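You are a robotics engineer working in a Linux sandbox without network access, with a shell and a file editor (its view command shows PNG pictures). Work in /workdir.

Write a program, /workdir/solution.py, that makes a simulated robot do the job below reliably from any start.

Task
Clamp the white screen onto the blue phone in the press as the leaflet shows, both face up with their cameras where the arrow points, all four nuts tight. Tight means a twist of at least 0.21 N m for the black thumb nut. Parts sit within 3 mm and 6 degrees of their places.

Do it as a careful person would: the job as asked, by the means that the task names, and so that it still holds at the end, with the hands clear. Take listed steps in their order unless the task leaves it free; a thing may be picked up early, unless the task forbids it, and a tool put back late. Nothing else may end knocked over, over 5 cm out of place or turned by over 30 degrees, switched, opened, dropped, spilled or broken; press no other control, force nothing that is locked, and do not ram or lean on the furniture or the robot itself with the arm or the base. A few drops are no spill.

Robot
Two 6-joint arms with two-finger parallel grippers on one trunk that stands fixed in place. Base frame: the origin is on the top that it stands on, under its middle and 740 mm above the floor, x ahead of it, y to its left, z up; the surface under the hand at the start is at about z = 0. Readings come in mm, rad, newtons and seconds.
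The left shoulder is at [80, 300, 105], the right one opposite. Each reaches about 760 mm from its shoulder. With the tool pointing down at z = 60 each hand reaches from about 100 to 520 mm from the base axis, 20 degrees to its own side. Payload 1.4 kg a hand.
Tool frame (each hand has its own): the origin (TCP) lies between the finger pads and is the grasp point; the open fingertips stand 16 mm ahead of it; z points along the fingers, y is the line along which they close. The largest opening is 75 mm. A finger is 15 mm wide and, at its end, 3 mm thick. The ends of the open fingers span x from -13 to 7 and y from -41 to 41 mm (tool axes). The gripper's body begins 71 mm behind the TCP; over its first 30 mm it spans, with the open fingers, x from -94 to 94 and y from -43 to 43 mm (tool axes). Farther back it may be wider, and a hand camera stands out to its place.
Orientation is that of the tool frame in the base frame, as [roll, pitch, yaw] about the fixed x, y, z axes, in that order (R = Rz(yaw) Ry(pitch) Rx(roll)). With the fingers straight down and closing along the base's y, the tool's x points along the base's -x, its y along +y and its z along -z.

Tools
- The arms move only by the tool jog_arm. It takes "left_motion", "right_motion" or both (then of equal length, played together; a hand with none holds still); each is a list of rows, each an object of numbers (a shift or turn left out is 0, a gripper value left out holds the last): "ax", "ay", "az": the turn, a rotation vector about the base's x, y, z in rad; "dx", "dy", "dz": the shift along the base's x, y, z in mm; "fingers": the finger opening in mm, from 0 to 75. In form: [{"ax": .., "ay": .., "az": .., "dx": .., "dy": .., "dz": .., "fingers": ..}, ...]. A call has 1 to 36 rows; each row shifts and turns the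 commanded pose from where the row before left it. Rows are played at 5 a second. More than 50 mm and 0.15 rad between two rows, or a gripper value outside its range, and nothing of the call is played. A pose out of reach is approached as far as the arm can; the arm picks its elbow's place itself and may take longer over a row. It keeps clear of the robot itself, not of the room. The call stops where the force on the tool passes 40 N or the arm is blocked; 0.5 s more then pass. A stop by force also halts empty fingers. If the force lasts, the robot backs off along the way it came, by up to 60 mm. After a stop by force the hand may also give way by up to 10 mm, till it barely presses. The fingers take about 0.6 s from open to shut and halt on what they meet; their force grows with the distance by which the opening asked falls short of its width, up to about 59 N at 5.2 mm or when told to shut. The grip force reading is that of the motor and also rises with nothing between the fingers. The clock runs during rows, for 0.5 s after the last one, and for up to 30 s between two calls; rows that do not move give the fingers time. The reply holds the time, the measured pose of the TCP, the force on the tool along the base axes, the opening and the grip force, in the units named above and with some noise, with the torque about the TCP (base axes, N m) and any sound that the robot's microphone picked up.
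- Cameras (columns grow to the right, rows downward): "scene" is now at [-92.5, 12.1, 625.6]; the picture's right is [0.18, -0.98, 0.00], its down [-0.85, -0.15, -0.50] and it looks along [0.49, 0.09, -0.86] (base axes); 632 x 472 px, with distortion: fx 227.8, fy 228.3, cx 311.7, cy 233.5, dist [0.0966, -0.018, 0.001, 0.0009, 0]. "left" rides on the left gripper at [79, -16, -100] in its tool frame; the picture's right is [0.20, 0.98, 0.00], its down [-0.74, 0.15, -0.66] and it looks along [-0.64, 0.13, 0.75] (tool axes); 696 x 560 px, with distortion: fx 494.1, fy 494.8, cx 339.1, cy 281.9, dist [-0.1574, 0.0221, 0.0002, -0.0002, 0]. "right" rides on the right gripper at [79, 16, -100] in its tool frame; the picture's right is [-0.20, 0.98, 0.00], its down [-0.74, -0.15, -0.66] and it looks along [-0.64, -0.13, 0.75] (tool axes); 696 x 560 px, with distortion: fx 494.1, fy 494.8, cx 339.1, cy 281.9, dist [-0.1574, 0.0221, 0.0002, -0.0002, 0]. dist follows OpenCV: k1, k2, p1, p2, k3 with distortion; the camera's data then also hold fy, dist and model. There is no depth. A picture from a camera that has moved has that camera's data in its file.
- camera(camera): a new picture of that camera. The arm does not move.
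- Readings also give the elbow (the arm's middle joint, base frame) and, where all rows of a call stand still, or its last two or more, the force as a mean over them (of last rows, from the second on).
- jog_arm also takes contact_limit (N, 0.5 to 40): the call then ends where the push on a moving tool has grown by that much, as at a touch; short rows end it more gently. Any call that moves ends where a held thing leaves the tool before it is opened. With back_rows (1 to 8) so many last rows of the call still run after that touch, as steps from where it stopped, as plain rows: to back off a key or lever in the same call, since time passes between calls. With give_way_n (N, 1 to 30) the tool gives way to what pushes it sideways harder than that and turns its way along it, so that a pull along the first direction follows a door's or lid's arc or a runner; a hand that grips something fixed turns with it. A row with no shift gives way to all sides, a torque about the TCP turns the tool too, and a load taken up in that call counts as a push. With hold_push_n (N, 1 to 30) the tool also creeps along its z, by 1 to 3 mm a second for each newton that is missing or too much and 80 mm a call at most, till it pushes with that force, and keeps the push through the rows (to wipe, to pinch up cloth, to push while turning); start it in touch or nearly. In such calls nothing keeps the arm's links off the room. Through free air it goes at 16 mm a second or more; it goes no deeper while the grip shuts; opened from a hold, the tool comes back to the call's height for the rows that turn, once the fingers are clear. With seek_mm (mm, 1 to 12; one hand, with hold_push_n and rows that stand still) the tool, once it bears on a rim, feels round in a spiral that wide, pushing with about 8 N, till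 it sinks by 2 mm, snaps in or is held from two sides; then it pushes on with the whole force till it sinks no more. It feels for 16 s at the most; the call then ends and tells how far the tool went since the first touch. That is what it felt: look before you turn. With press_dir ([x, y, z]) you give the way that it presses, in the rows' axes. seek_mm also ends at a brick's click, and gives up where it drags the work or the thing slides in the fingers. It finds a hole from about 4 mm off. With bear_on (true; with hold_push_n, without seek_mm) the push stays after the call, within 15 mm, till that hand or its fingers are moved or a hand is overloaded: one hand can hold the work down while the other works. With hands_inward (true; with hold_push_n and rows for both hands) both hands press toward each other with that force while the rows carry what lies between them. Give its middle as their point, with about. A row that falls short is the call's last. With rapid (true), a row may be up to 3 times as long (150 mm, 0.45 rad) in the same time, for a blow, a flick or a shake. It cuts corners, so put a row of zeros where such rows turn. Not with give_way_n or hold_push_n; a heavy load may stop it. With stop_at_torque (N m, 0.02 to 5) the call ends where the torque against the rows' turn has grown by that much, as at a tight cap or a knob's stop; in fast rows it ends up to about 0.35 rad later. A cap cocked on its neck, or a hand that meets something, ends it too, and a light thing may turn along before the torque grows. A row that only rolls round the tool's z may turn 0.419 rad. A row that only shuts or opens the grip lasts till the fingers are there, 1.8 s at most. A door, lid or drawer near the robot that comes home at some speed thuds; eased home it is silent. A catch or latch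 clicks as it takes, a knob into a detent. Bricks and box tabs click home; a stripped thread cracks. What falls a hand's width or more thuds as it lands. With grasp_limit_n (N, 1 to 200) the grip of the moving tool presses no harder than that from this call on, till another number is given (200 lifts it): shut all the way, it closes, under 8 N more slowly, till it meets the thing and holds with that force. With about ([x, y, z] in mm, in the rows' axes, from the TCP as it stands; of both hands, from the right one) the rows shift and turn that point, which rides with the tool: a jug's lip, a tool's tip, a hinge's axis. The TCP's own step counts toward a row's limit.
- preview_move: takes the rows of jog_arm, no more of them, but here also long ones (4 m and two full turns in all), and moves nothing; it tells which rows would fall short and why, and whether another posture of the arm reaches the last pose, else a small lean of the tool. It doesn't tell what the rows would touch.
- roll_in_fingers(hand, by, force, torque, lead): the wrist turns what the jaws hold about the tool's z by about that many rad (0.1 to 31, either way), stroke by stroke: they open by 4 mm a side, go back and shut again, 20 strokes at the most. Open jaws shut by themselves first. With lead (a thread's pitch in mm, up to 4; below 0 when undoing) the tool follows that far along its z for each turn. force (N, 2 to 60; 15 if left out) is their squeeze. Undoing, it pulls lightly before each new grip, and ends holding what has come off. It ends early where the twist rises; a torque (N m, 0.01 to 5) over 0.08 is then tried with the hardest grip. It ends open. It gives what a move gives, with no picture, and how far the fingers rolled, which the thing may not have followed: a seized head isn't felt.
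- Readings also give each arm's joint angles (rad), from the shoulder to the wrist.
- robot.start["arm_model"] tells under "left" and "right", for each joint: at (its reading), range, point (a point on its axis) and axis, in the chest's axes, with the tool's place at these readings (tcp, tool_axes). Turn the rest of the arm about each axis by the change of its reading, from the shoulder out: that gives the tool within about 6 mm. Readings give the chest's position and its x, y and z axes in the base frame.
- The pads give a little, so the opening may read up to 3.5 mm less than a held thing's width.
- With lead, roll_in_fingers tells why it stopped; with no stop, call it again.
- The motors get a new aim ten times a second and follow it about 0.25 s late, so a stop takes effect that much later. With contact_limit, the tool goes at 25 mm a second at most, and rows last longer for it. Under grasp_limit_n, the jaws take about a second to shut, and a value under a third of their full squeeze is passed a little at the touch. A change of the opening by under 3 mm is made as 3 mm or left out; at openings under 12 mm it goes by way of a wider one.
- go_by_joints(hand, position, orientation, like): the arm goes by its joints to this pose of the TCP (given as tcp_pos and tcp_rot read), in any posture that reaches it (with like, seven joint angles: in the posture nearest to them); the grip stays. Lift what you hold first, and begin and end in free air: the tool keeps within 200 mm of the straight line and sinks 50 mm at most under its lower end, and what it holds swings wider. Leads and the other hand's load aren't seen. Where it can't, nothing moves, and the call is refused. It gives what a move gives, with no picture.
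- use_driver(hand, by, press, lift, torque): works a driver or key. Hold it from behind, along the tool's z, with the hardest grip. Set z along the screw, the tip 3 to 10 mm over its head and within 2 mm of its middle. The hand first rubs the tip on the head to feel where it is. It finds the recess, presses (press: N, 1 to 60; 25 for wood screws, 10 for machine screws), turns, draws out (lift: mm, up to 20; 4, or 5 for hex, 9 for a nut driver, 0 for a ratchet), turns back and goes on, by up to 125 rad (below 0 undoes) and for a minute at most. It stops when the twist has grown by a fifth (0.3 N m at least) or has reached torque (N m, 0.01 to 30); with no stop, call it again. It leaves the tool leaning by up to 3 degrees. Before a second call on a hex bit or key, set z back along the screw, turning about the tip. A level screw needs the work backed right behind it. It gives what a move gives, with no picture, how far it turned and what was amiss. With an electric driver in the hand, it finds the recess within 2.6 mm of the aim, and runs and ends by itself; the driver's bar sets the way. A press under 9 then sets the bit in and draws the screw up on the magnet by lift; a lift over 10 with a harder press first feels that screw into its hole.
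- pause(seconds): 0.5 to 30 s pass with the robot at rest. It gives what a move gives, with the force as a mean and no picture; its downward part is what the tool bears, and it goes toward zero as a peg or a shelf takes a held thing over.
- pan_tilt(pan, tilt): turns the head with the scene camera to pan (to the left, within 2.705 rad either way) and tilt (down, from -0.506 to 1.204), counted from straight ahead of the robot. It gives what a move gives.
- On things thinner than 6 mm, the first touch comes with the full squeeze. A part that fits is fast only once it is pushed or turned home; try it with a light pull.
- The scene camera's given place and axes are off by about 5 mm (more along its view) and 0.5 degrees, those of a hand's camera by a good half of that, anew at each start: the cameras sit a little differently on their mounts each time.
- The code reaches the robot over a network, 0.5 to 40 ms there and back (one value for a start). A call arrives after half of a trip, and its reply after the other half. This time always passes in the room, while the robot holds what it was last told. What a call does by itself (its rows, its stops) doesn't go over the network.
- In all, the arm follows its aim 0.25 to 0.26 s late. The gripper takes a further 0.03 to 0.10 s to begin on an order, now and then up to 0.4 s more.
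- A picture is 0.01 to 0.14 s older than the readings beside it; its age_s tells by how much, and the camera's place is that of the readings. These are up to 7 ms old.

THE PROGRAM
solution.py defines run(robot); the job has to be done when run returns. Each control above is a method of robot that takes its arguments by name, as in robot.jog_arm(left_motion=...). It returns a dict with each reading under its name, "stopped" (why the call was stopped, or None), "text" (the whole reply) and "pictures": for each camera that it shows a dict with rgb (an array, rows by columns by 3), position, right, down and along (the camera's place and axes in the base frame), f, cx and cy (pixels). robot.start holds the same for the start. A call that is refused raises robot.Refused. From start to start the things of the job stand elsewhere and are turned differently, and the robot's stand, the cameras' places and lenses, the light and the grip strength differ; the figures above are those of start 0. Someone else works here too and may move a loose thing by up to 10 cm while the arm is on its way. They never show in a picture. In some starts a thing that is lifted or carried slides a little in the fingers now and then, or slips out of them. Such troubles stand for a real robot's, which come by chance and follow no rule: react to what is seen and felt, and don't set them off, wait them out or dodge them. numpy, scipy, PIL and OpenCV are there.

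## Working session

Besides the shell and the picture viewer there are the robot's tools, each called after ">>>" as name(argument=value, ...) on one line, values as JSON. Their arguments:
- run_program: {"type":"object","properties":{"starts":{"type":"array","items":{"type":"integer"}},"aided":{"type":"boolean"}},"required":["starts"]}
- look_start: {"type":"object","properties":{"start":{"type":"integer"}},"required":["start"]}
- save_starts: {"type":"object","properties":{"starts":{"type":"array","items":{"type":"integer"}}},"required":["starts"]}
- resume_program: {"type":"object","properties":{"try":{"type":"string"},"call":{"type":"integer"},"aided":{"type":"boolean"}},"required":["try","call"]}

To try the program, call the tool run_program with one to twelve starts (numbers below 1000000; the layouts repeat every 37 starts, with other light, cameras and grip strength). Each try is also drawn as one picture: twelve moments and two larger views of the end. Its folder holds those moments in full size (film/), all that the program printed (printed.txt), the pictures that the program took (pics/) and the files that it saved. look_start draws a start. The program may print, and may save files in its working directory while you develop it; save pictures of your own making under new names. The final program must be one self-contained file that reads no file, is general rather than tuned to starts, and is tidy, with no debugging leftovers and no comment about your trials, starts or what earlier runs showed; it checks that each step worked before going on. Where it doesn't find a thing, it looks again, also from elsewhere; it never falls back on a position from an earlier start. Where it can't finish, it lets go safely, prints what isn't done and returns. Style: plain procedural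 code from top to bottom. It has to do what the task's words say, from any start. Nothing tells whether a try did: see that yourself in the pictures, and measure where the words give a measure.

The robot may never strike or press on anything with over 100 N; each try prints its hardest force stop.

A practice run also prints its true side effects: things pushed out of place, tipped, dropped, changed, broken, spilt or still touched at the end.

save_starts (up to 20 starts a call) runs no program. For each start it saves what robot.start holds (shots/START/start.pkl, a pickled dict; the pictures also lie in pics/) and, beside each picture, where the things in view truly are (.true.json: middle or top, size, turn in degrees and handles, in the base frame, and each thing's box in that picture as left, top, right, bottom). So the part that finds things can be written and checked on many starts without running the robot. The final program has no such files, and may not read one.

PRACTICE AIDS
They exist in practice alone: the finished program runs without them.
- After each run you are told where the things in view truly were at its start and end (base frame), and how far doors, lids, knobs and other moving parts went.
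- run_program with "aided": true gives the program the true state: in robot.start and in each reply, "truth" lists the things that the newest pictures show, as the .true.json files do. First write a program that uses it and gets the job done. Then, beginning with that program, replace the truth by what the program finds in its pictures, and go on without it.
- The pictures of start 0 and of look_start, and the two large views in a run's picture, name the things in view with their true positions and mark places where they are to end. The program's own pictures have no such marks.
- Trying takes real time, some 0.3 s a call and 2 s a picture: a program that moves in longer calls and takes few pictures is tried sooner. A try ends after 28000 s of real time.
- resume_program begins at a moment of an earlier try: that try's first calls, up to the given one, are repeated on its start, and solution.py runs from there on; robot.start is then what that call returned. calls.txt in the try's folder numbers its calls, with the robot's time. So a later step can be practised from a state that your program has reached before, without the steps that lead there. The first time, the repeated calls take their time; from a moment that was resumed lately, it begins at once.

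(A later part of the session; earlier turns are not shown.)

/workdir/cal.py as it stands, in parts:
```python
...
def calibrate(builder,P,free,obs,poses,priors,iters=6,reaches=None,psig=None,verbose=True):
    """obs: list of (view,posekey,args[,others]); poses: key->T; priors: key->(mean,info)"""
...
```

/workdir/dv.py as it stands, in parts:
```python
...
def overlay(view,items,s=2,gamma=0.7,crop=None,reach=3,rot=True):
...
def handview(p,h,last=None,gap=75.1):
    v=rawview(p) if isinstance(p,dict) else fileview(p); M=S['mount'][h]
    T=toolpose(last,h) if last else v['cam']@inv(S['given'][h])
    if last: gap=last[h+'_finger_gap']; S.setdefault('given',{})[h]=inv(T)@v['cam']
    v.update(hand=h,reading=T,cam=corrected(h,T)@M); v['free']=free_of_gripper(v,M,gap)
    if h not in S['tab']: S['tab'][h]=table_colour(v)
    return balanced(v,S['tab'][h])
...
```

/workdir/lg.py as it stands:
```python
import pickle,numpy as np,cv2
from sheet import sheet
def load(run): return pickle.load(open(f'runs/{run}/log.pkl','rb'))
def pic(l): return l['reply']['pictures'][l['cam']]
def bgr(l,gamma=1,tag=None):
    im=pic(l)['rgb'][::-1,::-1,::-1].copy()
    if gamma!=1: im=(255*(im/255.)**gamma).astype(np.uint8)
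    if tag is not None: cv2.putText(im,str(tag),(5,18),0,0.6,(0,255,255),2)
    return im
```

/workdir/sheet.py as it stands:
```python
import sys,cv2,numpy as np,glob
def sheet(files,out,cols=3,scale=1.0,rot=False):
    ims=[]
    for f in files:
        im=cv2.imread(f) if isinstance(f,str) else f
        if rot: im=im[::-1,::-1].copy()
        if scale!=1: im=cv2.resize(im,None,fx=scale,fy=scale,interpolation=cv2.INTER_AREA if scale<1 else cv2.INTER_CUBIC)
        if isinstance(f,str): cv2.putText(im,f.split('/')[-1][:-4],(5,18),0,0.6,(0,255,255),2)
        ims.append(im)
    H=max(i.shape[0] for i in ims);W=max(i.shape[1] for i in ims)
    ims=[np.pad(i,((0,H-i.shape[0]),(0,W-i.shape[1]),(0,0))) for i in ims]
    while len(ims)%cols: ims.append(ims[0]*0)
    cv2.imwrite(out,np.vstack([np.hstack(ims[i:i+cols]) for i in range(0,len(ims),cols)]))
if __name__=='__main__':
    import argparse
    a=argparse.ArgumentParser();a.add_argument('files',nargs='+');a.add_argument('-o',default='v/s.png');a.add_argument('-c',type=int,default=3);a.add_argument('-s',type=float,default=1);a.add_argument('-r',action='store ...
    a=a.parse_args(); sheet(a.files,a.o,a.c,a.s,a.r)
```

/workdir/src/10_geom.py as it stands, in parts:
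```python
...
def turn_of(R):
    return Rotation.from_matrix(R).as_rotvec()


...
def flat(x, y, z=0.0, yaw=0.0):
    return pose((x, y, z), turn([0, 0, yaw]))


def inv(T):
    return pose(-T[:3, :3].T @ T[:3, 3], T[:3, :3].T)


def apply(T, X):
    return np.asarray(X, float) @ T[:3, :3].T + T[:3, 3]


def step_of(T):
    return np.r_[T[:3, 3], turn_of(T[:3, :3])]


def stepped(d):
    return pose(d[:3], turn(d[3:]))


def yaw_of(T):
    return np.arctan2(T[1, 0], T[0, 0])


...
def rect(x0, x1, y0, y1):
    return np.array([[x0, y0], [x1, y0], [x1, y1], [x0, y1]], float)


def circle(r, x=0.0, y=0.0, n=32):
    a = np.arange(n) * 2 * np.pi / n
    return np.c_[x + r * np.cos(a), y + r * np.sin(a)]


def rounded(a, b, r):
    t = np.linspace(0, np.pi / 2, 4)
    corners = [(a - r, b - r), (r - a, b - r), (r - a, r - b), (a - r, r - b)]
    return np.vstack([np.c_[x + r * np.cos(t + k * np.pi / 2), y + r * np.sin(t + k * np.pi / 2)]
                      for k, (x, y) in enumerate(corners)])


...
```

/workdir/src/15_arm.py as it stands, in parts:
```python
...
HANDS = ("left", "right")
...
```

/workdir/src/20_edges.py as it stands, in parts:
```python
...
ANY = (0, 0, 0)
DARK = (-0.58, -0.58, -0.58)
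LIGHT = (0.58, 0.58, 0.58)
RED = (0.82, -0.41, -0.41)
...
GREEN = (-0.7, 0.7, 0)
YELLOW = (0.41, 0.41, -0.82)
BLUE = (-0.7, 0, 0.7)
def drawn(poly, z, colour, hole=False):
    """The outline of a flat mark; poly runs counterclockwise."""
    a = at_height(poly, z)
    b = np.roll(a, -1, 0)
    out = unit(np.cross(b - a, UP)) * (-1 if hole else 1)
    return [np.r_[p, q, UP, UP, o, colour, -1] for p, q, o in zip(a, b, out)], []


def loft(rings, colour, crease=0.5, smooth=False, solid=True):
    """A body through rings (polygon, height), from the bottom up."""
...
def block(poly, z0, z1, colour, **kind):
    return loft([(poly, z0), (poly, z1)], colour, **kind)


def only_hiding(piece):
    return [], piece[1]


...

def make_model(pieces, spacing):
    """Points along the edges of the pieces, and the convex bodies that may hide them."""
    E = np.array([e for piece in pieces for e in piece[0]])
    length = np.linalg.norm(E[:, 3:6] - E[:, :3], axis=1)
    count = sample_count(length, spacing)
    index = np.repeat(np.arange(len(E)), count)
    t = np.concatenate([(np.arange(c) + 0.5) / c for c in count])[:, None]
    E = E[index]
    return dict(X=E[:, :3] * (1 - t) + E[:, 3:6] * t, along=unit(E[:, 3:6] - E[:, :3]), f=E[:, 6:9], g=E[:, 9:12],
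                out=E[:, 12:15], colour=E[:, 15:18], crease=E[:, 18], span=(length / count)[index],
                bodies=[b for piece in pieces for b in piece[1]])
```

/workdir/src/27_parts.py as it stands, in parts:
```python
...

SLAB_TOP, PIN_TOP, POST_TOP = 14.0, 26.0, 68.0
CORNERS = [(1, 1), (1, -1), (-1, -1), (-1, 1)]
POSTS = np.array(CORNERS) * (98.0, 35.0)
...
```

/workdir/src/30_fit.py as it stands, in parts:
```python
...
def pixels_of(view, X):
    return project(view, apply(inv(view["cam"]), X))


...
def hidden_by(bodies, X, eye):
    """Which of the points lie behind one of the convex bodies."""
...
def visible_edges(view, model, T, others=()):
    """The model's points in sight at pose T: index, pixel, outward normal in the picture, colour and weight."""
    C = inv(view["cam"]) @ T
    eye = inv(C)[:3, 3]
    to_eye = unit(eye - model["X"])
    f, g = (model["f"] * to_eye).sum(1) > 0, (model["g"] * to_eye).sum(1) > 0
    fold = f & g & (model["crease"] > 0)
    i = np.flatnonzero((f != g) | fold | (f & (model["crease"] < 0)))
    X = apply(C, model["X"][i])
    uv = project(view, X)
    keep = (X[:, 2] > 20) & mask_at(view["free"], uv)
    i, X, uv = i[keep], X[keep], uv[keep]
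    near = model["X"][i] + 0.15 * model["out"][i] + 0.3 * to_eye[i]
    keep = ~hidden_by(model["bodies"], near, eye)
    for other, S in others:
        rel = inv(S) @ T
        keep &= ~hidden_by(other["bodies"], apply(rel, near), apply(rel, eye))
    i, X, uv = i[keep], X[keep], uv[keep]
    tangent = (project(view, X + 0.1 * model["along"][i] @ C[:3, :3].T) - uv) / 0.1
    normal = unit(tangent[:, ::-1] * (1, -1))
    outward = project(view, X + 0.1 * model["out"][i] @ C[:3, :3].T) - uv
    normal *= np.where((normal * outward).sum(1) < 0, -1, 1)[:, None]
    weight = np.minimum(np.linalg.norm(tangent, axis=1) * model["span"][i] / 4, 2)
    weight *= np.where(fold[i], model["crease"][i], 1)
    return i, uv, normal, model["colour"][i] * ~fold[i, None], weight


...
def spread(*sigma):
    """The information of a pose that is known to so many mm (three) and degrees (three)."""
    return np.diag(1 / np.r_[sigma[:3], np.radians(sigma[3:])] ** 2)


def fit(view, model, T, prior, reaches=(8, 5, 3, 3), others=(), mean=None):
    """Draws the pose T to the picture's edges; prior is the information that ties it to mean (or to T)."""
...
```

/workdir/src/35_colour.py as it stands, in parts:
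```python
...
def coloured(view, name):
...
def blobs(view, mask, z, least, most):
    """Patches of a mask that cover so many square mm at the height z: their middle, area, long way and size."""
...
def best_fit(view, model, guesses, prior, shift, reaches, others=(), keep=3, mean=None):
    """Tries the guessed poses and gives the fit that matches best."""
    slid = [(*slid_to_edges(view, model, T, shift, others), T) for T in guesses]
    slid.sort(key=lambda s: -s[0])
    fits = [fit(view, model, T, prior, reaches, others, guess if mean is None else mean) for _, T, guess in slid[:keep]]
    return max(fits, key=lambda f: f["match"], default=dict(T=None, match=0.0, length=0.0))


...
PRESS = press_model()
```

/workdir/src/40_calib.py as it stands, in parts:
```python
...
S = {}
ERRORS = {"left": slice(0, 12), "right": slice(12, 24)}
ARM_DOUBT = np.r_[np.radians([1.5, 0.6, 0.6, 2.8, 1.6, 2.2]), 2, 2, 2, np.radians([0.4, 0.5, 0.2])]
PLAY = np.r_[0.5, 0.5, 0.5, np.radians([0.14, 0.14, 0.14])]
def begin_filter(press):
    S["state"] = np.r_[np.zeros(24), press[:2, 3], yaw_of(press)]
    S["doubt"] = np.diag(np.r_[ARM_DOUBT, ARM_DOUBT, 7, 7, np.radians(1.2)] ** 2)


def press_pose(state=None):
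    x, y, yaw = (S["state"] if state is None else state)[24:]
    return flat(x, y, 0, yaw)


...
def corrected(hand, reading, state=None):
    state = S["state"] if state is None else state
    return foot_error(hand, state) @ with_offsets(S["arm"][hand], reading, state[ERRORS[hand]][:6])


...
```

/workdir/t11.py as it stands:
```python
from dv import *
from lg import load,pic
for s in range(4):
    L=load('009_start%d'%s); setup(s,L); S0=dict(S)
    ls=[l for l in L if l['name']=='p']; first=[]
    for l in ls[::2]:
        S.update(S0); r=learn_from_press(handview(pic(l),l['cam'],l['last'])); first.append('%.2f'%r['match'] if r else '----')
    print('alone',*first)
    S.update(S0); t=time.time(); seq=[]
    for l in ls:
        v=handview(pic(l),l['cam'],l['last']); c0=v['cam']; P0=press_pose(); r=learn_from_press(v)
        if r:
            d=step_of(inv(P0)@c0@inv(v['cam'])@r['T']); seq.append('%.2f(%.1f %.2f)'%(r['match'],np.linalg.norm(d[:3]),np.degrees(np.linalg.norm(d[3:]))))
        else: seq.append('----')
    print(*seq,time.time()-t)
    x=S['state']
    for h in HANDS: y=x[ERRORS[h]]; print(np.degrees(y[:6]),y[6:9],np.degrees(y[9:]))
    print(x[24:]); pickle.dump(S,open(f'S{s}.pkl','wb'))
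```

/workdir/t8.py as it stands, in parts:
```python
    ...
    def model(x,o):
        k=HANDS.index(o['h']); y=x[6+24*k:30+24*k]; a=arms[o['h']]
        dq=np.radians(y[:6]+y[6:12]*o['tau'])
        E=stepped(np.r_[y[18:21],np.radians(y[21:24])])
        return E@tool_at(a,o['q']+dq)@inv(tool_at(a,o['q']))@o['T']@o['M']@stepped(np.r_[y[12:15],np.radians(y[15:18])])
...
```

View /workdir/v/s.png

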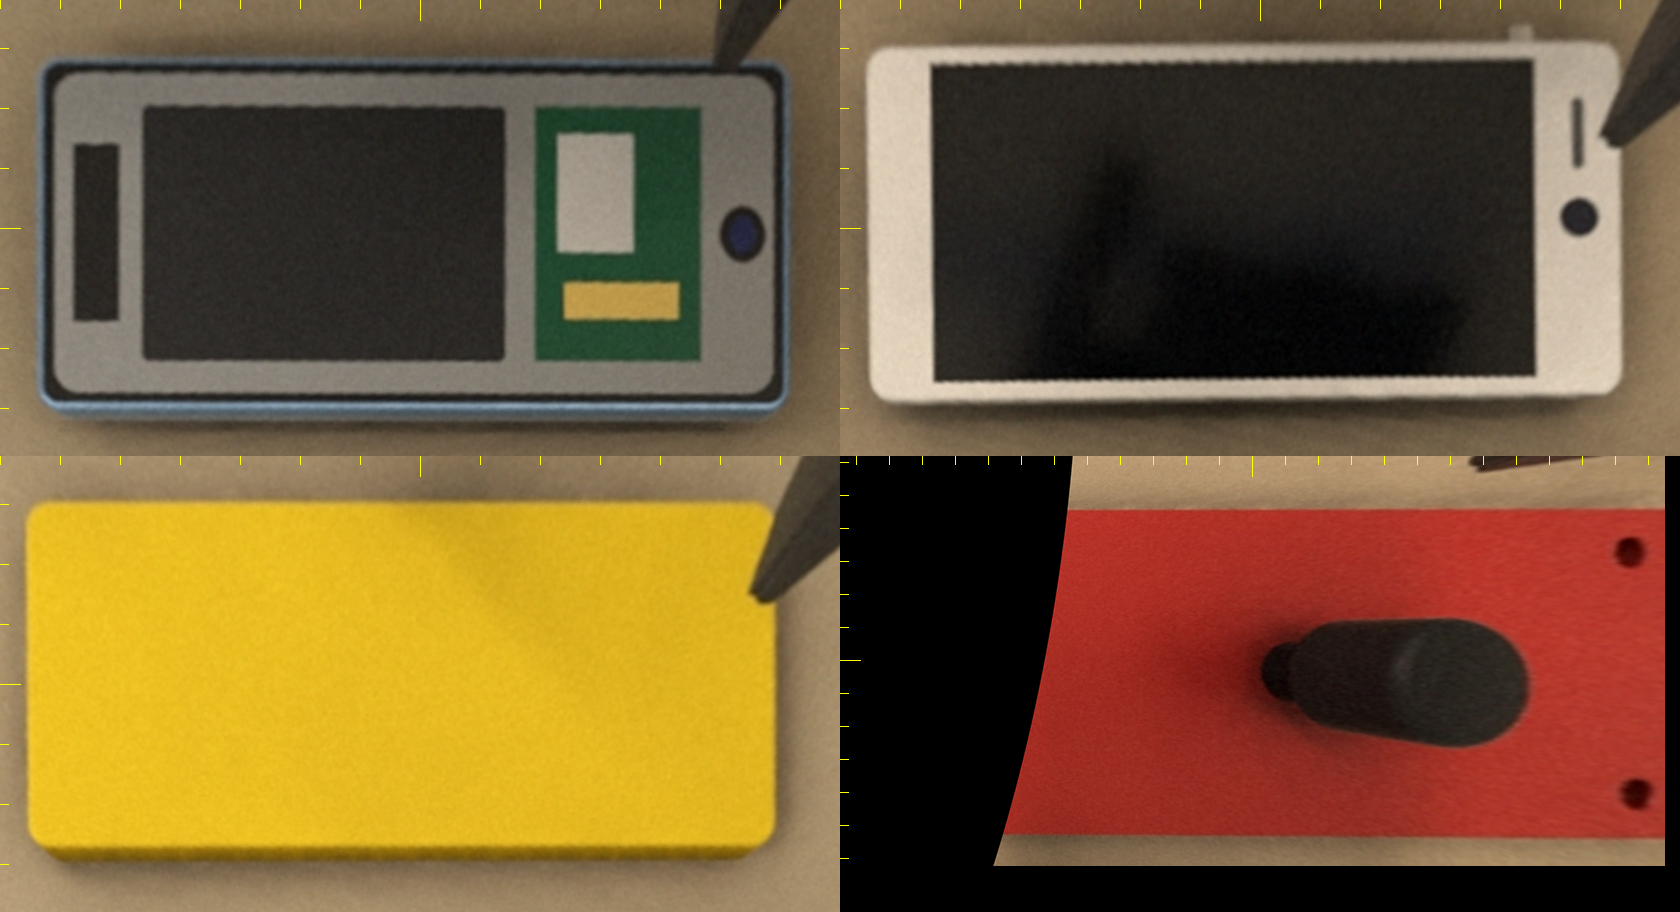

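```bash
cd /workdir; cat > calq.py <<'E'
from cal import *
from lg import load,pic
S.update(pickle.load(open('S0.pkl','rb'))); L=load('008_start0')
g=lambda n:[handview(pic(l),l['cam'],l['last']) for l in L if l['name']==n]
r=np.radians
class O:
    def __init__(s,P): s.__dict__.update(P)
def phone(P):
    p=O(P); H=p.H
    return make_model([loft([(rounded(p.a-p.b0,p.b-p.b0,p.r-p.b0),0),(rounded(p.a,p.b,p.r),p.b0),(rounded(p.a,p.b,p.r),H-p.b0),(rounded(p.a-p.b0,p.b-p.b0,p.r-p.b0),H)],BLUE,crease=0),drawn(rounded(p.ga,p.gb,4.5),H,LIGHT),drawn(rect(p.x0,p.x1,-p.y,p.y),H,DARK),drawn(rect(p.x2,p.x3,-p.y,p.y),H,DARK),drawn(rect(p.w0,p.w1,p.w2,p.w3),H,LIGHT),drawn(rect(p.v0,p.v1,p.v2,p.v3),H,LIGHT),drawn(rect(p.u0,p.u1,-p.u2,p.u2),H,DARK),drawn(circle(1,n=12)*(p.ca,p.cb)+(p.cx,0),H,DARK)],1.5)
def screen(P):
    p=O(P); H=p.H
    return make_model([block(rounded(p.a,p.b,p.r),0,H,LIGHT,crease=0),drawn(rect(p.x0,p.x1,-p.y,p.y),H,DARK),drawn(circle(p.cr,p.cx,0,12),H,DARK),drawn(rect(p.s0,p.s1,p.s2,p.s3),H,DARK)],1.5)
def pad(P):
    p=O(P); return make_model([block(rounded(p.a,p.b,p.r),0,p.H,YELLOW,smooth=True)],1.5)
def plate(P):
    p=O(P); return make_model([block(rect(-p.a,p.a,-p.b,p.b),0,p.H,RED,crease=0.3),block(circle(p.sr),p.H,p.k0,DARK,crease=0,smooth=True),loft([(circle(p.kr-p.kb),p.k0),(circle(p.kr),p.k0+p.kb),(circle(p.kr),p.k1-p.kb),(circle(p.kr-p.kb),p.k1)],DARK,crease=0,smooth=True)]+[drawn(circle(p.hr,*(np.array(c)*(p.hx,p.hy)),12),p.H,DARK) for c in CORNERS],1.5)
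jobs=dict(phone=(phone,dict(a=63,b=29.5,r=4,H=8,b0=0.7,ga=60.2,gb=26.8,x0=-45.2,x1=15.2,y=21.1,x2=20.3,x3=47.7,w0=23.7,w1=36.7,w2=-3.3,w3=16.8,v0=25,v1=44.2,v2=-14.3,v3=-8,u0=-56.7,u1=-49.2,u2=14.7,ca=3.8,cb=4.7,cx=54.8),flat(436,255,11,r(-89)),dict(a=.01)),
 screen=(screen,dict(a=63,b=29.5,r=4,H=2,x0=-52.2,x1=48.3,y=26.3,cr=3.1,cx=55.6,s0=54.7,s1=56.3,s2=8,s3=19.7),flat(440,94,11,r(-95)),dict(a=.01)),
 pad=(pad,dict(a=62,b=28.5,r=4,H=10),flat(320,432,0,r(-42)),dict(a=.01)),
 plate=(plate,dict(a=112,b=48,H=5,sr=8,k0=16,k1=34,kr=14.5,kb=1.5,hr=4.7,hx=98,hy=35),flat(476,-317,0,r(-5)),dict(a=.01,b=.01)))
ims=[]
for n,(b,P,T,ps) in jobs.items():
    obs=[];poses={};pri={}
    for k,v in enumerate(g(n)):
        f=best_fit(v,b(P),[T],spread(5,5,5,1,1,2),20,(8,6,4,3)); obs.append((v,k,())); poses[k]=f['T']; pri[k]=(T,spread(20,20,20,10,10,10))
    P=calibrate(b,P,list(P),obs,poses,pri,iters=8,reaches=[6,5,4,3,3,2,2,2],psig=ps,verbose=False)
    for k in poses: print('  ',n,poses[k][:3,3]-T[:3,3],np.degrees(turn_of(poses[k][:3,:3]@T[:3,:3].T)),'%.2f'%fit(obs[k][0],b(P),poses[k],spread(1,1,1,1,1,1),(2,))['match'])
    k=3 if n in('plate','phone') else 1
    ims.append(overlay(obs[k][0],[(b(P),poses[k])],s=1.2,gamma=1)[250:])
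sheet(ims,'v/s.png',2)
E
python3 calq.py
```

```text
a=63.00(0.01) b=29.62(0.07) r=4.38(0.32) H=6.79(0.18) b0=-0.13(0.05) ga=60.07(0.11) gb=26.64(0.06) x0=-45.32(0.10) x1=15.09(0.07) y=21.23(0.05) x2=20.17(0.07) x3=47.82(0.11) w0=23.74(0.08) w1=36.64(0.10) w2=-3.15(0.07) w3=16.79(0.09) v0=24.97(0.12) v1=44.22(0.13) v2=-14.27(0.07) v3=-8.01(0.06) u0=-56.79(0.12) u1=-49.29(0.10) u2=14.74(0.08) ca=3.79(0.11) cb=4.72(0.13) cx=54.80(0.14)
   phone [-0.8   1.01  1.  ] [ 0.11  0.03 -0.06] 0.57
   phone [-0.25  1.72  0.86] [ 0.56 -0.42  0.04] 0.62
   phone [0.26 3.53 1.25] [0.3  0.05 0.22] 0.59
   phone [1.96 2.68 2.28] [ 0.33 -0.15  0.12] 0.44
   phone [1.29 2.   1.57] [ 0.43 -0.37  0.15] 0.50
a=63.00(0.01) b=29.56(0.07) r=3.94(0.19) H=0.43(0.09) x0=-52.16(0.06) x1=48.53(0.06) y=26.45(0.06) cr=3.13(0.08) cx=56.07(0.11) s0=54.99(0.11) s1=56.84(0.12) s2=8.41(0.25) s3=19.89(0.28)
   screen [1.89 2.42 0.92] [ 0.07 -0.12  0.58] 1.00
   screen [0.76 0.32 1.61] [-0.03 -0.2   0.37] 1.00
   screen [2.41 3.13 1.96] [-0.07 -0.32  0.76] 1.00
   screen [ 2.55 -0.06  2.23] [-0.11 -0.09  0.19] 0.95
a=62.00(0.01) b=28.33(0.07) r=3.79(0.20) H=8.79(0.10)
   pad [-1.41  3.11  2.04] [ 0.89 -0.24  0.25] 1.00
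   pad [-0.99  2.57  2.72] [ 1.03 -0.12  0.14] 1.00
   pad [-0.17  4.65  2.89] [ 0.85 -0.35  0.35] 1.00
a=112.00(0.01) b=48.00(0.01) H=4.48(0.27) sr=8.87(0.17) k0=12.93(0.47) k1=32.09(0.46) kr=14.65(0.05) kb=1.21(0.42) hr=4.63(0.06) hx=98.23(0.09) hy=35.14(0.09)
   plate [ 4.65 -4.42  3.19] [-0.95 -0.4  -0.24] 0.97
   plate [ 5.07 -2.83  2.67] [-1.18 -0.55 -0.19] 0.91
   plate [ 4.54 -2.79  3.49] [-0.51 -0.55 -0.  ] 0.90
   plate [ 6.49 -3.58  3.97] [-0.75 -0.52 -0.08] 0.96
   plate [ 4.45 -1.25  3.58] [-0.92 -0.44  0.12] 0.82
```

View /workdir/v/s.png

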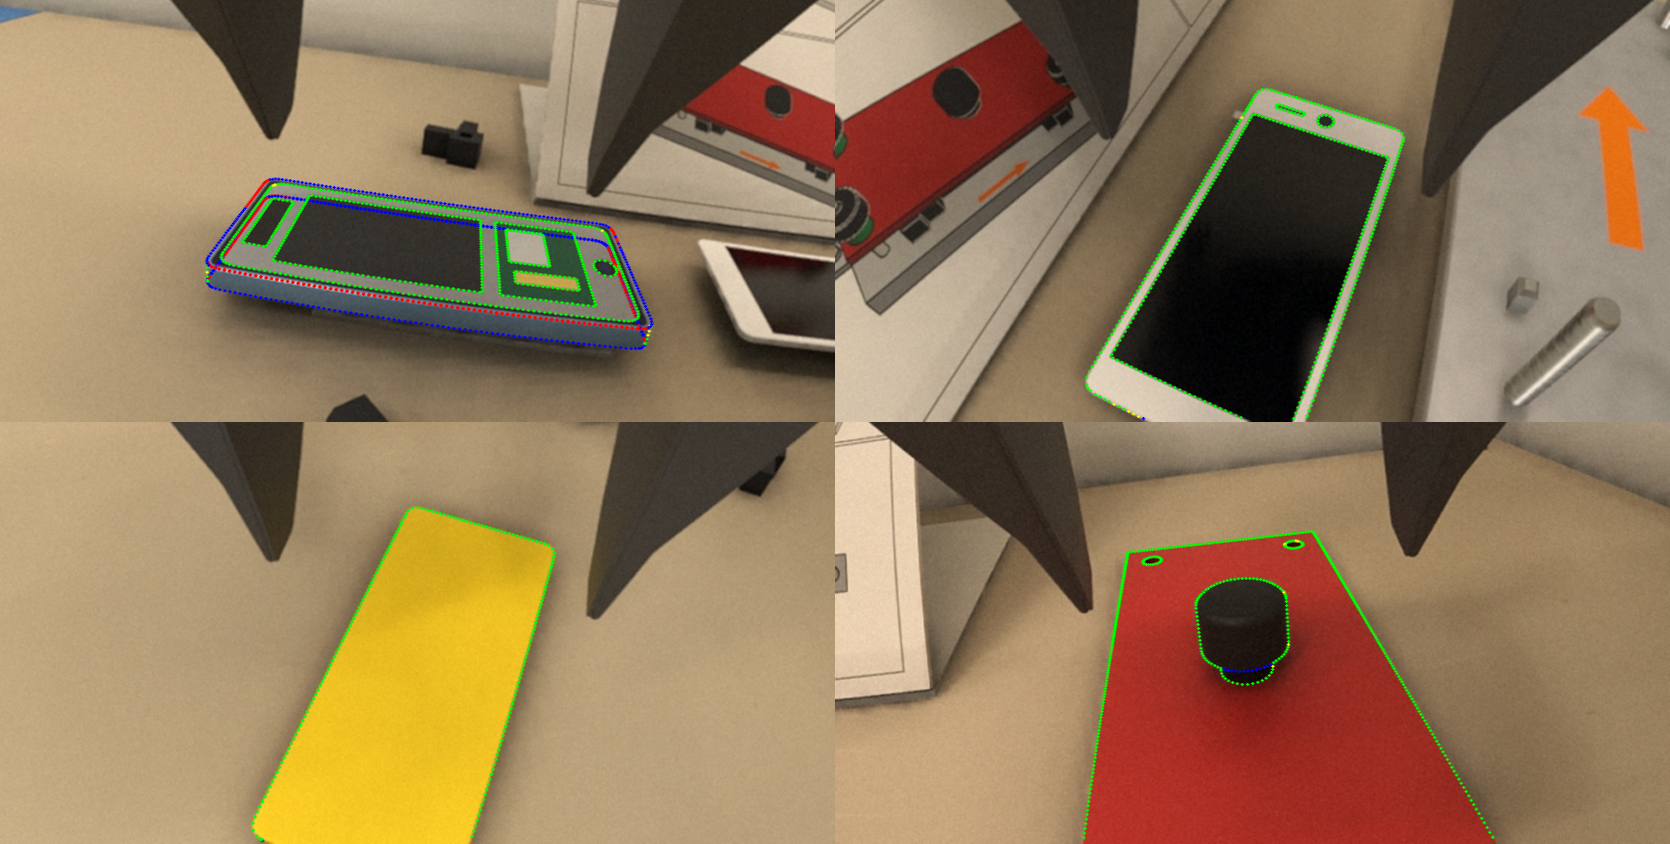

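```bash
cd /workdir; cat >> src/27_parts.py <<'E'


def phone_model():
    """x runs towards the camera."""
    marks = [(rounded(60.1, 26.6, 4.5), LIGHT), (rect(-45.3, 15.1, -21.2, 21.2), DARK),
             (rect(20.2, 47.8, -21.2, 21.2), DARK), (rect(23.7, 36.6, -3.15, 16.8), LIGHT),
             (rect(25, 44.2, -14.3, -8), LIGHT), (rect(-56.8, -49.3, -14.7, 14.7), DARK),
             (circle(1, n=12) * (3.8, 4.7) + (54.8, 0), DARK)]
    body = only_hiding(block(rounded(63, 29.5, 4), 0, 8, ANY))
    return make_model([body] + [drawn(poly, 8, colour) for poly, colour in marks], 1.5)


def screen_model():
    """x runs towards the camera."""
    marks = [rect(-52.2, 48.5, -26.45, 26.45), circle(3.1, 56.05, 0, 12), rect(55, 56.8, 8.4, 19.9)]
    return make_model([block(rounded(63, 29.55, 4), 1.4, 2, LIGHT, crease=0)] + [drawn(m, 2, DARK) for m in marks], 1.5)


def pad_model():
    return make_model([block(rounded(62, 28.4, 4), 0.8, 10, YELLOW, smooth=True)], 1.5)


def plate_model():
    knob = [(circle(13.4), 14), (circle(14.65), 15.2), (circle(14.65), 32.4), (circle(13.4), 33.6)]
    pieces = [block(rect(-112, 112, -48, 48), 0.8, PLATE_TOP, RED, crease=0.3), loft(knob, DARK, crease=0, smooth=True),
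              only_hiding(block(circle(9), PLATE_TOP, 14, DARK))]
    return make_model(pieces + [drawn(circle(4.6, *post, 12), PLATE_TOP, DARK) for post in POSTS], 1.5)
E
sed -i 's/^SLAB_TOP, PIN_TOP, POST_TOP = 14.0, 26.0, 68.0/SLAB_TOP, PIN_TOP, POST_TOP, PLATE_TOP = 14.0, 26.0, 68.0, 6.0/' src/27_parts.py
cat > t13.py <<'E'
from dv import *
from lg import load,pic
from scipy.optimize import least_squares
S.update(pickle.load(open('S0.pkl','rb'))); L=load('008_start0'); r=np.radians
obs=[]
for n,m,T in [('phone',phone_model(),flat(436,255,11,r(-89))),('screen',screen_model(),flat(440,94,11,r(-95))),('pad',pad_model(),flat(320,432,0,r(-42))),('plate',plate_model(),flat(476,-317,0,r(-5)))]:
    for l in L:
        if l['name']==n:
            v=handview(pic(l),l['cam'],l['last']); f=best_fit(v,m,[T],spread(15,15,15,3,3,3),20,(8,6,4,3,2,2)); obs.append((n,v['hand'],v['reading'],inv(v['cam'])@f['T'],T))
for l in load('009_start0'):
    if l['name']=='p':
        v=handview(pic(l),l['cam'],l['last']); f=best_fit(v,PRESS,[press_pose()],spread(15,15,15,3,3,3),10,(6,4,3,2,2)); obs.append(('press',v['hand'],v['reading'],inv(v['cam'])@f['T'],press_pose()))
names=['press','phone','screen','pad','plate']
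for mode in ('none','tilt','base','both','basey'):
    e=1e-5; b=mode in('base','both'); t=mode in ('tilt','both')
    arm=np.r_[r([3]*6),[3 if b else e]*3,r([1 if b else e]*3)]
    if mode=='basey': arm[10]=r(1); arm[8]=3
    sig=np.r_[arm,arm,20,20,1 if t else e,r([2 if t else e]*2+[3]),[.4,.4,.4,r(.1),r(.1),r(.4)]*4,[1.5,1.5,1.5,r(.1),r(.1),r(.1)]*2]
    def res(x,show=False):
        out=[]
        for n,h,R,seen,T in obs:
            k=names.index(n); tool=corrected(h,R,x); j=54+6*HANDS.index(h)
            M=S['mount'][h]@stepped(x[j:j+6]); d=step_of(inv(tool)@T@stepped(x[24+6*k:30+6*k])@inv(seen)@inv(M)); out.append(d/np.r_[.6,.6,.6,r([.17]*3)])
        return np.array(out) if show else np.r_[np.ravel(out),x/sig]
    f=least_squares(res,np.zeros(66),x_scale=sig); x=f.x; o=res(x,True)
    print(mode,'cost %.0f'%(2*f.cost),'press',x[24:27],np.degrees(x[27:30]),{n:round(np.sqrt((o[[q[0]==n for q in obs]]**2).mean()),2) for n in names})
    for j in (0,12): print('    ',np.degrees(x[j:j+6]),x[j+6:j+9],np.degrees(x[j+9:j+12]),x[54+j//2:57+j//2])
E
python3 t13.py
```

```text
none cost 772 press [ 0.92 -1.15  0.  ] [-0.    0.   -0.01] {'press': np.float64(1.28), 'phone': np.float64(0.95), 'screen': np.float64(1.04), 'pad': np.float64(1.35), 'plate': np.float64(1.88)}
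     [ 0.11  0.43 -0.04  0.3   0.62  1.89] [ 0. -0. -0.] [ 0. -0. -0.] [ 0.16  1.23 -1.86]
     [ 1.47 -0.01  1.06 -1.5   3.3   0.95] [-0.  0. -0.] [-0. -0.  0.] [ 0.03  1.78 -2.87]
tilt cost 566 press [ 0.93 -2.62  1.8 ] [-0.61  0.06  0.03] {'press': np.float64(1.06), 'phone': np.float64(1.02), 'screen': np.float64(1.18), 'pad': np.float64(1.18), 'plate': np.float64(1.51)}
     [ 0.02  0.85 -0.8   1.    0.33  1.93] [ 0. -0.  0.] [ 0. -0. -0.] [ 0.17  1.81 -2.44]
     [ 1.24  0.33  0.36 -0.85  2.82  0.79] [-0.  0.  0.] [-0. -0.  0.] [-0.03  2.48 -3.64]
base cost 340 press [-0.18 -2.14  0.  ] [-0.   -0.   -0.36] {'press': np.float64(0.9), 'phone': np.float64(0.82), 'screen': np.float64(1.04), 'pad': np.float64(0.72), 'plate': np.float64(1.15)}
     [ 0.17  0.49 -0.35  0.89  0.28  1.75] [ 1.93  1.19 -3.92] [ 0.12 -0.52 -0.02] [ 0.27  2.22 -2.73]
     [ 0.57  1.04  0.54 -1.27  2.29  0.67] [-2.62  1.82 -1.07] [-0.11 -1.33  0.06] [-0.23  1.87 -2.76]
both cost 337 press [-0.09 -2.35  0.12] [-0.13 -0.06 -0.34] {'press': np.float64(0.9), 'phone': np.float64(0.82), 'screen': np.float64(1.05), 'pad': np.float64(0.73), 'plate': np.float64(1.15)}
     [ 0.16  0.42 -0.36  0.9   0.24  1.76] [ 1.9   1.26 -3.6 ] [ 0.14 -0.38 -0.02] [ 0.26  2.23 -2.74]
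     [ 0.57  1.07  0.5  -1.25  2.27  0.67] [-2.57  1.71 -0.21] [-0.15 -1.24  0.06] [-0.24  1.87 -2.78]
basey cost 389 press [ 0.95 -2.23  0.  ] [-0.   -0.   -0.13] {'press': np.float64(0.95), 'phone': np.float64(0.93), 'screen': np.float64(1.08), 'pad': np.float64(0.84), 'plate': np.float64(1.2)}
     [ 0.02  0.89 -0.64  0.9   0.32  1.79] [ 0.   -0.   -3.68] [ 0.   -0.64  0.  ] [ 0.3   2.01 -2.39]
     [ 0.98  0.97  0.68 -1.18  2.31  0.79] [-0.    0.   -2.14] [-0.   -1.43 -0.  ] [-0.22  2.16 -3.14]
```

```bash
cd /workdir; python3 - <<'E'
import re
s=open('src/40_calib.py').read()
s=s.replace("2, 2, 2, np.radians([0.4, 0.5, 0.2])]","1.5, 1.5, 2, np.radians([0.2, 0.4, 0.15])]\nFOOT_LEAN = np.radians(-0.85)")
s=s.replace('''    S["state"] = np.r_[np.zeros(24), press[:2, 3], yaw_of(press)]''','''    S["state"] = np.r_[np.tile(FOOT_LEAN * (np.arange(12) == 10), 2), press[:2, 3], yaw_of(press)]''')
open('src/40_calib.py','w').write(s)
E
python3 t11.py | grep -v '(\|alone'; cat > t14.py <<'E'
from dv import *
from lg import load,pic
S.update(pickle.load(open('S0.pkl','rb')))
fs=sorted(glob.glob('runs/006_start0/pics/*.png')); ims=[]
for i,X in [(k,(176,160,7)) for k in range(22,34)]+[(k,(258,-209,7)) for k in range(51,56)]+[(57,(189,-194,6))]:
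    f=[f for f in fs if '/%03d_'%i in f][0][:-4]; v=handview(f,f.split('_')[-1]); u=pixels_of(v,np.array(X,float))
    im=overlay(v,[],s=2,gamma=0.55,crop=(*u,60)); cv2.putText(im,str(i),(5,18),0,0.6,(0,255,255),2); ims.append(im)
sheet(ims,'v/s.png',6)
E
python3 t14.py
```

```text
[-0.23  0.56 -0.4   0.65  0.26  1.69] [0.19 0.75 0.13] [ 0.23 -0.43  0.  ]
[ 0.89  0.56  0.42 -1.28  2.31  0.54] [-0.11 -0.74  1.22] [-0.39 -1.04  0.01]
[326.66  22.12  -1.57]
[-1.65  0.59  0.76 -1.99 -0.43  0.78] [0.52 1.52 2.65] [ 0.33 -0.99  0.02]
[ 1.56  0.06 -0.36 -5.19  0.42  1.14] [-1.22 -1.92  0.85] [-0.29 -0.24  0.01]
[341.2  -72.05  -1.54]
[ 0.06  0.39 -0.05 -3.24 -0.55 -0.43] [-0.41  3.13  1.34] [ 0.27 -0.6   0.  ]
[-0.57  0.72 -0.16 -2.83 -2.51 -2.81] [ 0.04 -3.51  2.04] [-0.48 -0.76 -0.01]
[337.4   21.81  -1.57]
[ 1.17  0.52  0.44 -1.45 -0.56  0.9 ] [-0.67  3.33  1.79] [ 0.28 -0.79 -0.01]
[-1.66  0.62  0.32  2.76 -1.41 -3.38] [ 0.95 -2.82 -0.93] [-0.28 -0.84 -0.02]
[320.59 -34.03  -1.6 ]Traceback (most recent call last):
  File "/workdir/t14.py", line 6, in <module>
    f=[f for f in fs if '/%03d_'%i in f][0][:-4]; v=handview(f,f.split('_')[-1]); u=pixels_of(v,np.array(X,float))
      ~~~~~~~~~~~~~~~~~~~~~~~~~~~~~~~~~~^^^
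IndexError: list index out of range
```

View /workdir/v/s.png

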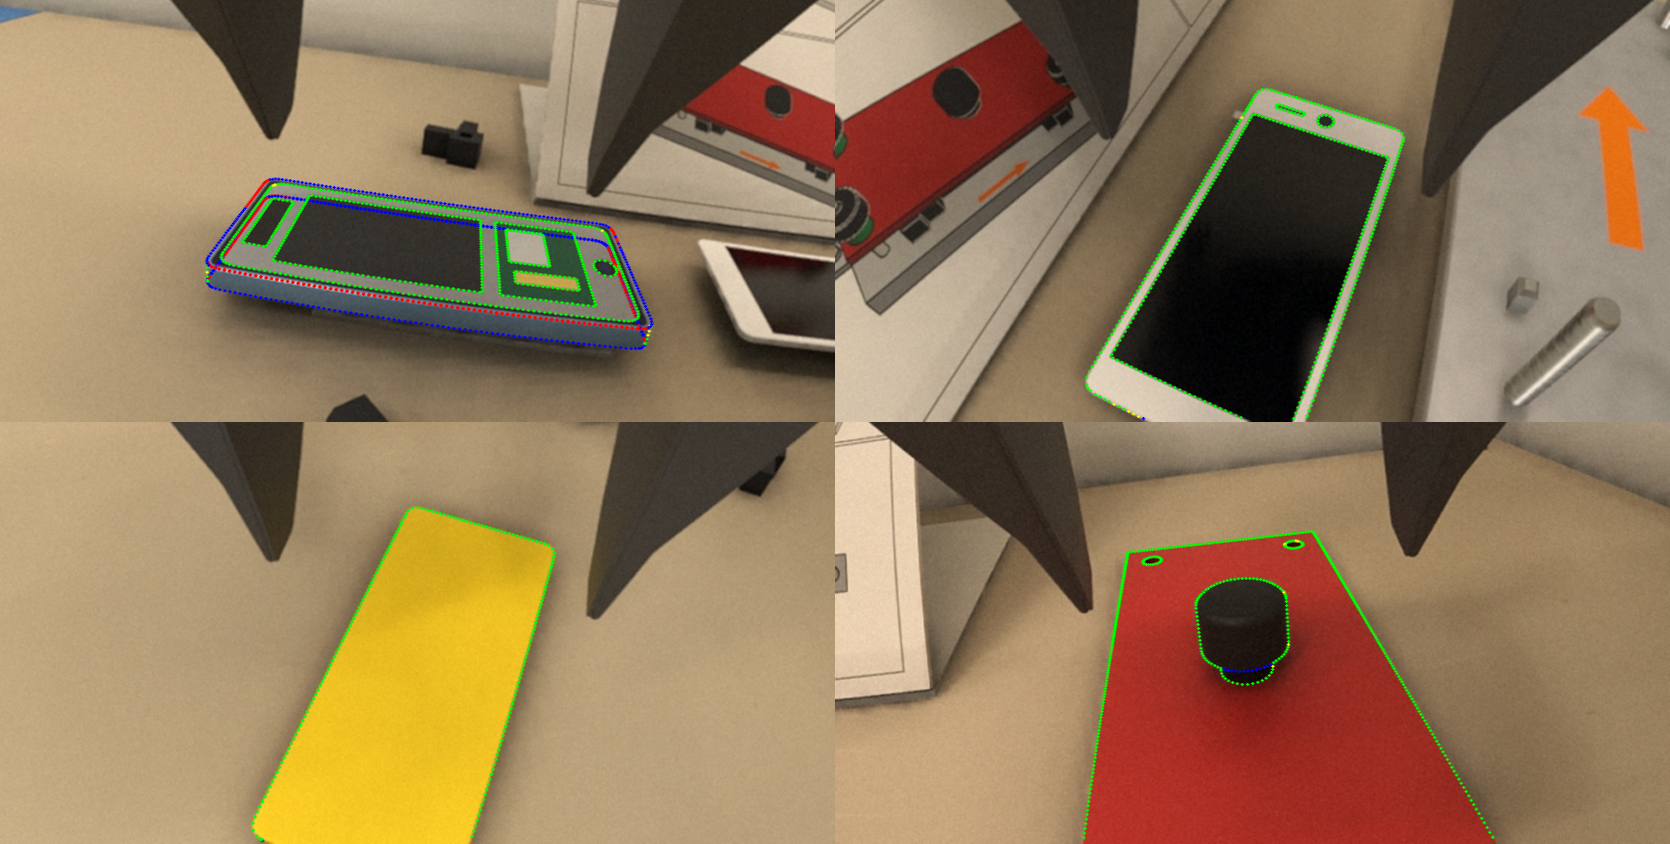

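```bash
cd /workdir; ls runs/006_start0/pics/*.png | sed 's/.*\///' | tr '\n' ' '; sed -i "s/    f=\[f for f in fs if '\/%03d_'%i in f\]\[0\]\[:-4\]; /    f=[f for f in fs if '\/%03d_'%i in f]\n    if not f: continue\n    f=f[0][:-4]; /" t14.py; python3 t14.py
```

```text
000_left.png 000_right.png 000_scene.png 003_left.png 005_left.png 007_left.png 010_left.png 012_left.png 014_left.png 016_left.png 019_left.png 022_left.png 024_left.png 026_left.png 029_left.png 031_left.png 033_left.png 038_right.png 040_right.png 042_right.png 044_right.png 046_right.png 049_right.png 051_right.png 053_right.png 055_right.png 057_right.png 
```

View /workdir/v/s.png

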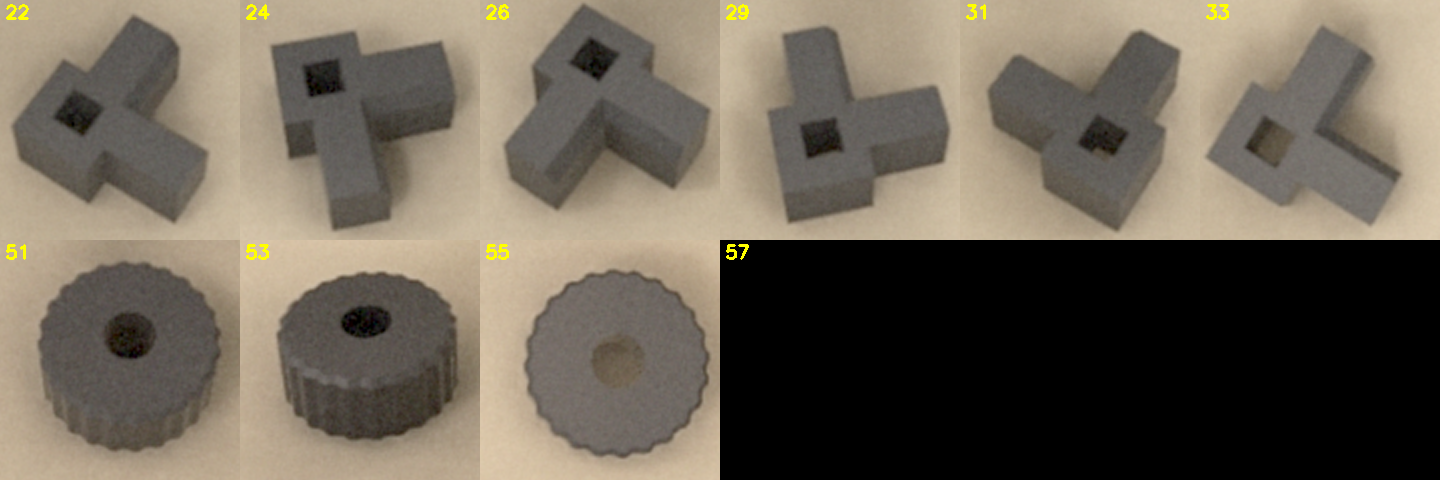

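```bash
cd /workdir; python3 - <<'E'
s=open('src/20_edges.py').read()
s=s.replace('''def make_model(pieces, spacing):
    """Points along the edges of the pieces, and the convex bodies that may hide them."""''','''def shifted(piece, T):
    R = T[:3, :3]
    edges = [np.r_[apply(T, e[:6].reshape(2, 3)).ravel(), (e[6:15].reshape(3, 3) @ R.T).ravel(), e[15:]] for e in piece[0]]
    return edges, [planes @ inv(T) for planes in piece[1]]


def make_model(pieces, spacing, one_colour=False):
    """Points along the edges of the pieces, and the convex bodies that may hide them."""''')
s=s.replace('''bodies=[b for piece in pieces for b in piece[1]])''','''bodies=[b for piece in pieces for b in piece[1]], one_colour=one_colour)''')
open('src/20_edges.py','w').write(s)
s=open('src/30_fit.py').read()
s=s.replace('''    keep = ~hidden_by(model["bodies"], near, eye)
''','''    beyond = near - to_eye[i] * (60 * model["one_colour"] * (f != g)[i])[:, None]
    keep = ~hidden_by(model["bodies"], beyond, eye)
''')
open('src/30_fit.py','w').write(s)
E
cat > calr.py <<'E'
from cal import *
S.update(pickle.load(open('S0.pkl','rb'))); r=np.radians
hv=lambda n:handview('runs/006_start0/pics/'+n,n.split('_')[-1])
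class O:
    def __init__(s,P): s.__dict__.update(P)
def stop(P):
    p=O(P)
    arm=lambda inner:rect(-p.L,-p.c+1,inner,p.w)
    mir=lambda q:q[::-1,::-1]
    pcs=[block(rect(-p.c,p.o,-p.c,p.o),0,p.H,DARK,crease=0),drawn(rect(-p.h,p.h,-p.h,p.h),p.H,DARK)]
    for f in (lambda q:q,mir): pcs.append(loft([(f(arm(-p.i)),0),(f(arm(-p.i)),p.H2-p.cz),(f(arm(-p.i+p.cy)),p.H2)],DARK,crease=0))
    return make_model(pcs,1.0,True)
def nut(P):
    p=O(P); return make_model([loft([(circle(p.r-p.b),0),(circle(p.r),p.b),(circle(p.r),p.H-p.b),(circle(p.r-p.b),p.H)],DARK,crease=0,smooth=True),drawn(circle(p.h,n=16),p.H,DARK)],1.0)
def spring(P):
    p=O(P); return make_model([block(circle(p.r),0,p.H,GREEN,crease=0.3,smooth=True),drawn(circle(p.h,n=16),p.H,DARK)],1.0)
v=hv('057_right'); b=max(blobs(v,coloured(v,'green'),8,100,900),key=lambda b:b['area']); print(b['at'],b['area'])
jobs=dict(stop=(stop,dict(L=22,c=7,o=7,w=2.5,i=7,H=14,H2=14,cz=3,cy=2,h=3.15),[flat(176,160,0,r(20+a))@flat(7.5,7.5) for a in (0,90,180,270)],dict(H=.01,L=.01,c=.01),['0%d_left'%k for k in (22,24,26,29,31,33)]),
 nut=(nut,dict(r=14.7,b=.6,H=13,h=4.2),[flat(258,-209)],dict(H=.01,b=.01),['0%d_right'%k for k in (51,53,55)]),
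 spring=(spring,dict(r=9.5,H=12,h=4.3),[flat(*b['at'])],dict(H=.01),['057_right']))
ims=[]
for n,(b,P,Ts,ps,names) in jobs.items():
    obs=[];poses={};pri={}
    for k,v in enumerate(map(hv,names)):
        f=best_fit(v,b(P),Ts,spread(5,5,3,.3,.3,4),20,(8,6,4,3),keep=4); obs.append((v,k,())); poses[k]=T=f['T']; pri[k]=(flat(T[0,3],T[1,3],0,yaw_of(T)),spread(20,20,2,.3,.3,10))
    P=calibrate(b,P,list(P),obs,poses,pri,iters=8,reaches=[6,5,4,3,3,2,2,2],psig=ps,verbose=False)
    for k in poses:
        print('  ',n,poses[k][:3,3],np.degrees(turn_of(poses[k][:3,:3])),'%.2f'%fit(obs[k][0],b(P),poses[k],spread(1,1,1,1,1,1),(2,))['match'])
        v=obs[k][0]; ims.append(overlay(v,[(b(P),poses[k])],s=2.4,gamma=.55,crop=(*pixels_of(v,apply(poses[k],[-5*(n=='stop'),-5*(n=='stop'),7])),60)))
sheet(ims,'v/s.png',5)
E
python3 calr.py
```

```text
[ 321.11 -381.53] 537.6183164739664
L=22.00(0.01) c=7.00(0.01) o=8.01(0.07) w=2.97(0.07) i=7.39(0.07) H=14.00(0.01) H2=13.59(0.25) cz=3.26(0.33) cy=4.42(0.82) h=3.19(0.04)
   stop [179.5  165.82  -3.53] [ 0.13 -0.04 20.52] 0.86
   stop [181.83 167.03  -5.47] [ 0.    0.   20.45] 0.92
   stop [181.24 168.91  -4.69] [ 0.03  0.02 20.3 ] 0.97
   stop [177.74 166.1   -2.57] [ 0.07  0.13 20.28] 0.84
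   stop [176.4  167.1   -2.21] [ 0.09  0.   19.95] 0.81
   stop [177.89 169.01  -4.84] [ 0.1  -0.05 20.42] 0.88
r=14.66(0.13) b=0.60(0.01) H=13.00(0.01) h=4.30(0.07)
   nut [ 259.76 -210.32   -0.62] [-0.    0.08  0.67] 0.99
   nut [ 261.7  -209.66   -1.16] [-0.06  0.11  0.7 ] 0.99
   nut [ 257.83 -211.82    0.91] [-0.01  0.    0.59] 0.89
r=9.30(0.18) H=12.00(0.01) h=4.28(0.19)
   spring [ 322.79 -382.36   -0.28] [-0.01 -0.01 -0.01] 0.94
```

View /workdir/v/s.png

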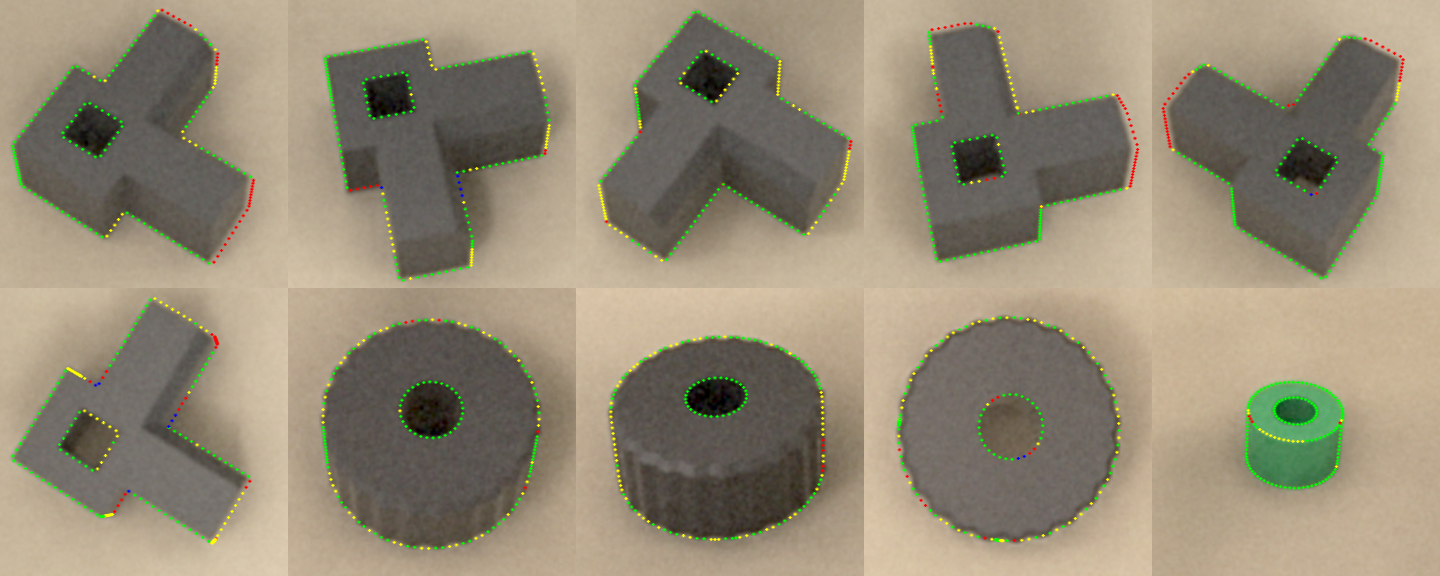

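```bash
cd /workdir; sed -i 's/rect(-p.L,-p.c+1,inner,p.w)/rect(p.o-p.L,-p.c+1,inner,p.w)/; s/dict(L=22,c=7,o=7,w=2.5,i=7,H=14,H2=14,cz=3,cy=2,h=3.15)/dict(L=29,c=7,o=7.6,w=2.7,i=7,H=14,H2=14,cz=3,cy=2.5,h=3.15)/; s/dict(H=.01,L=.01,c=.01)/dict(L=.01)/' calr.py; python3 calr.py | head -7
```

```text
[ 321.11 -381.53] 537.6183164739664
L=29.00(0.01) c=6.99(0.07) o=7.97(0.05) w=2.95(0.06) i=7.00(0.07) H=14.00(0.18) H2=13.94(0.22) cz=2.80(0.25) cy=2.27(0.44) h=3.15(0.04)
   stop [178.5  166.22  -1.34] [ 0.01  0.07 20.26] 1.00
   stop [179.75 166.35  -1.64] [-0.05  0.01 20.39] 0.96
   stop [180.01 166.94  -0.94] [-0.04  0.02 20.23] 1.00
   stop [177.67 166.42  -1.81] [ 0.05  0.13 20.17] 0.98
   stop [176.68 167.41  -1.19] [ 0.09  0.05 20.  ] 0.97
```

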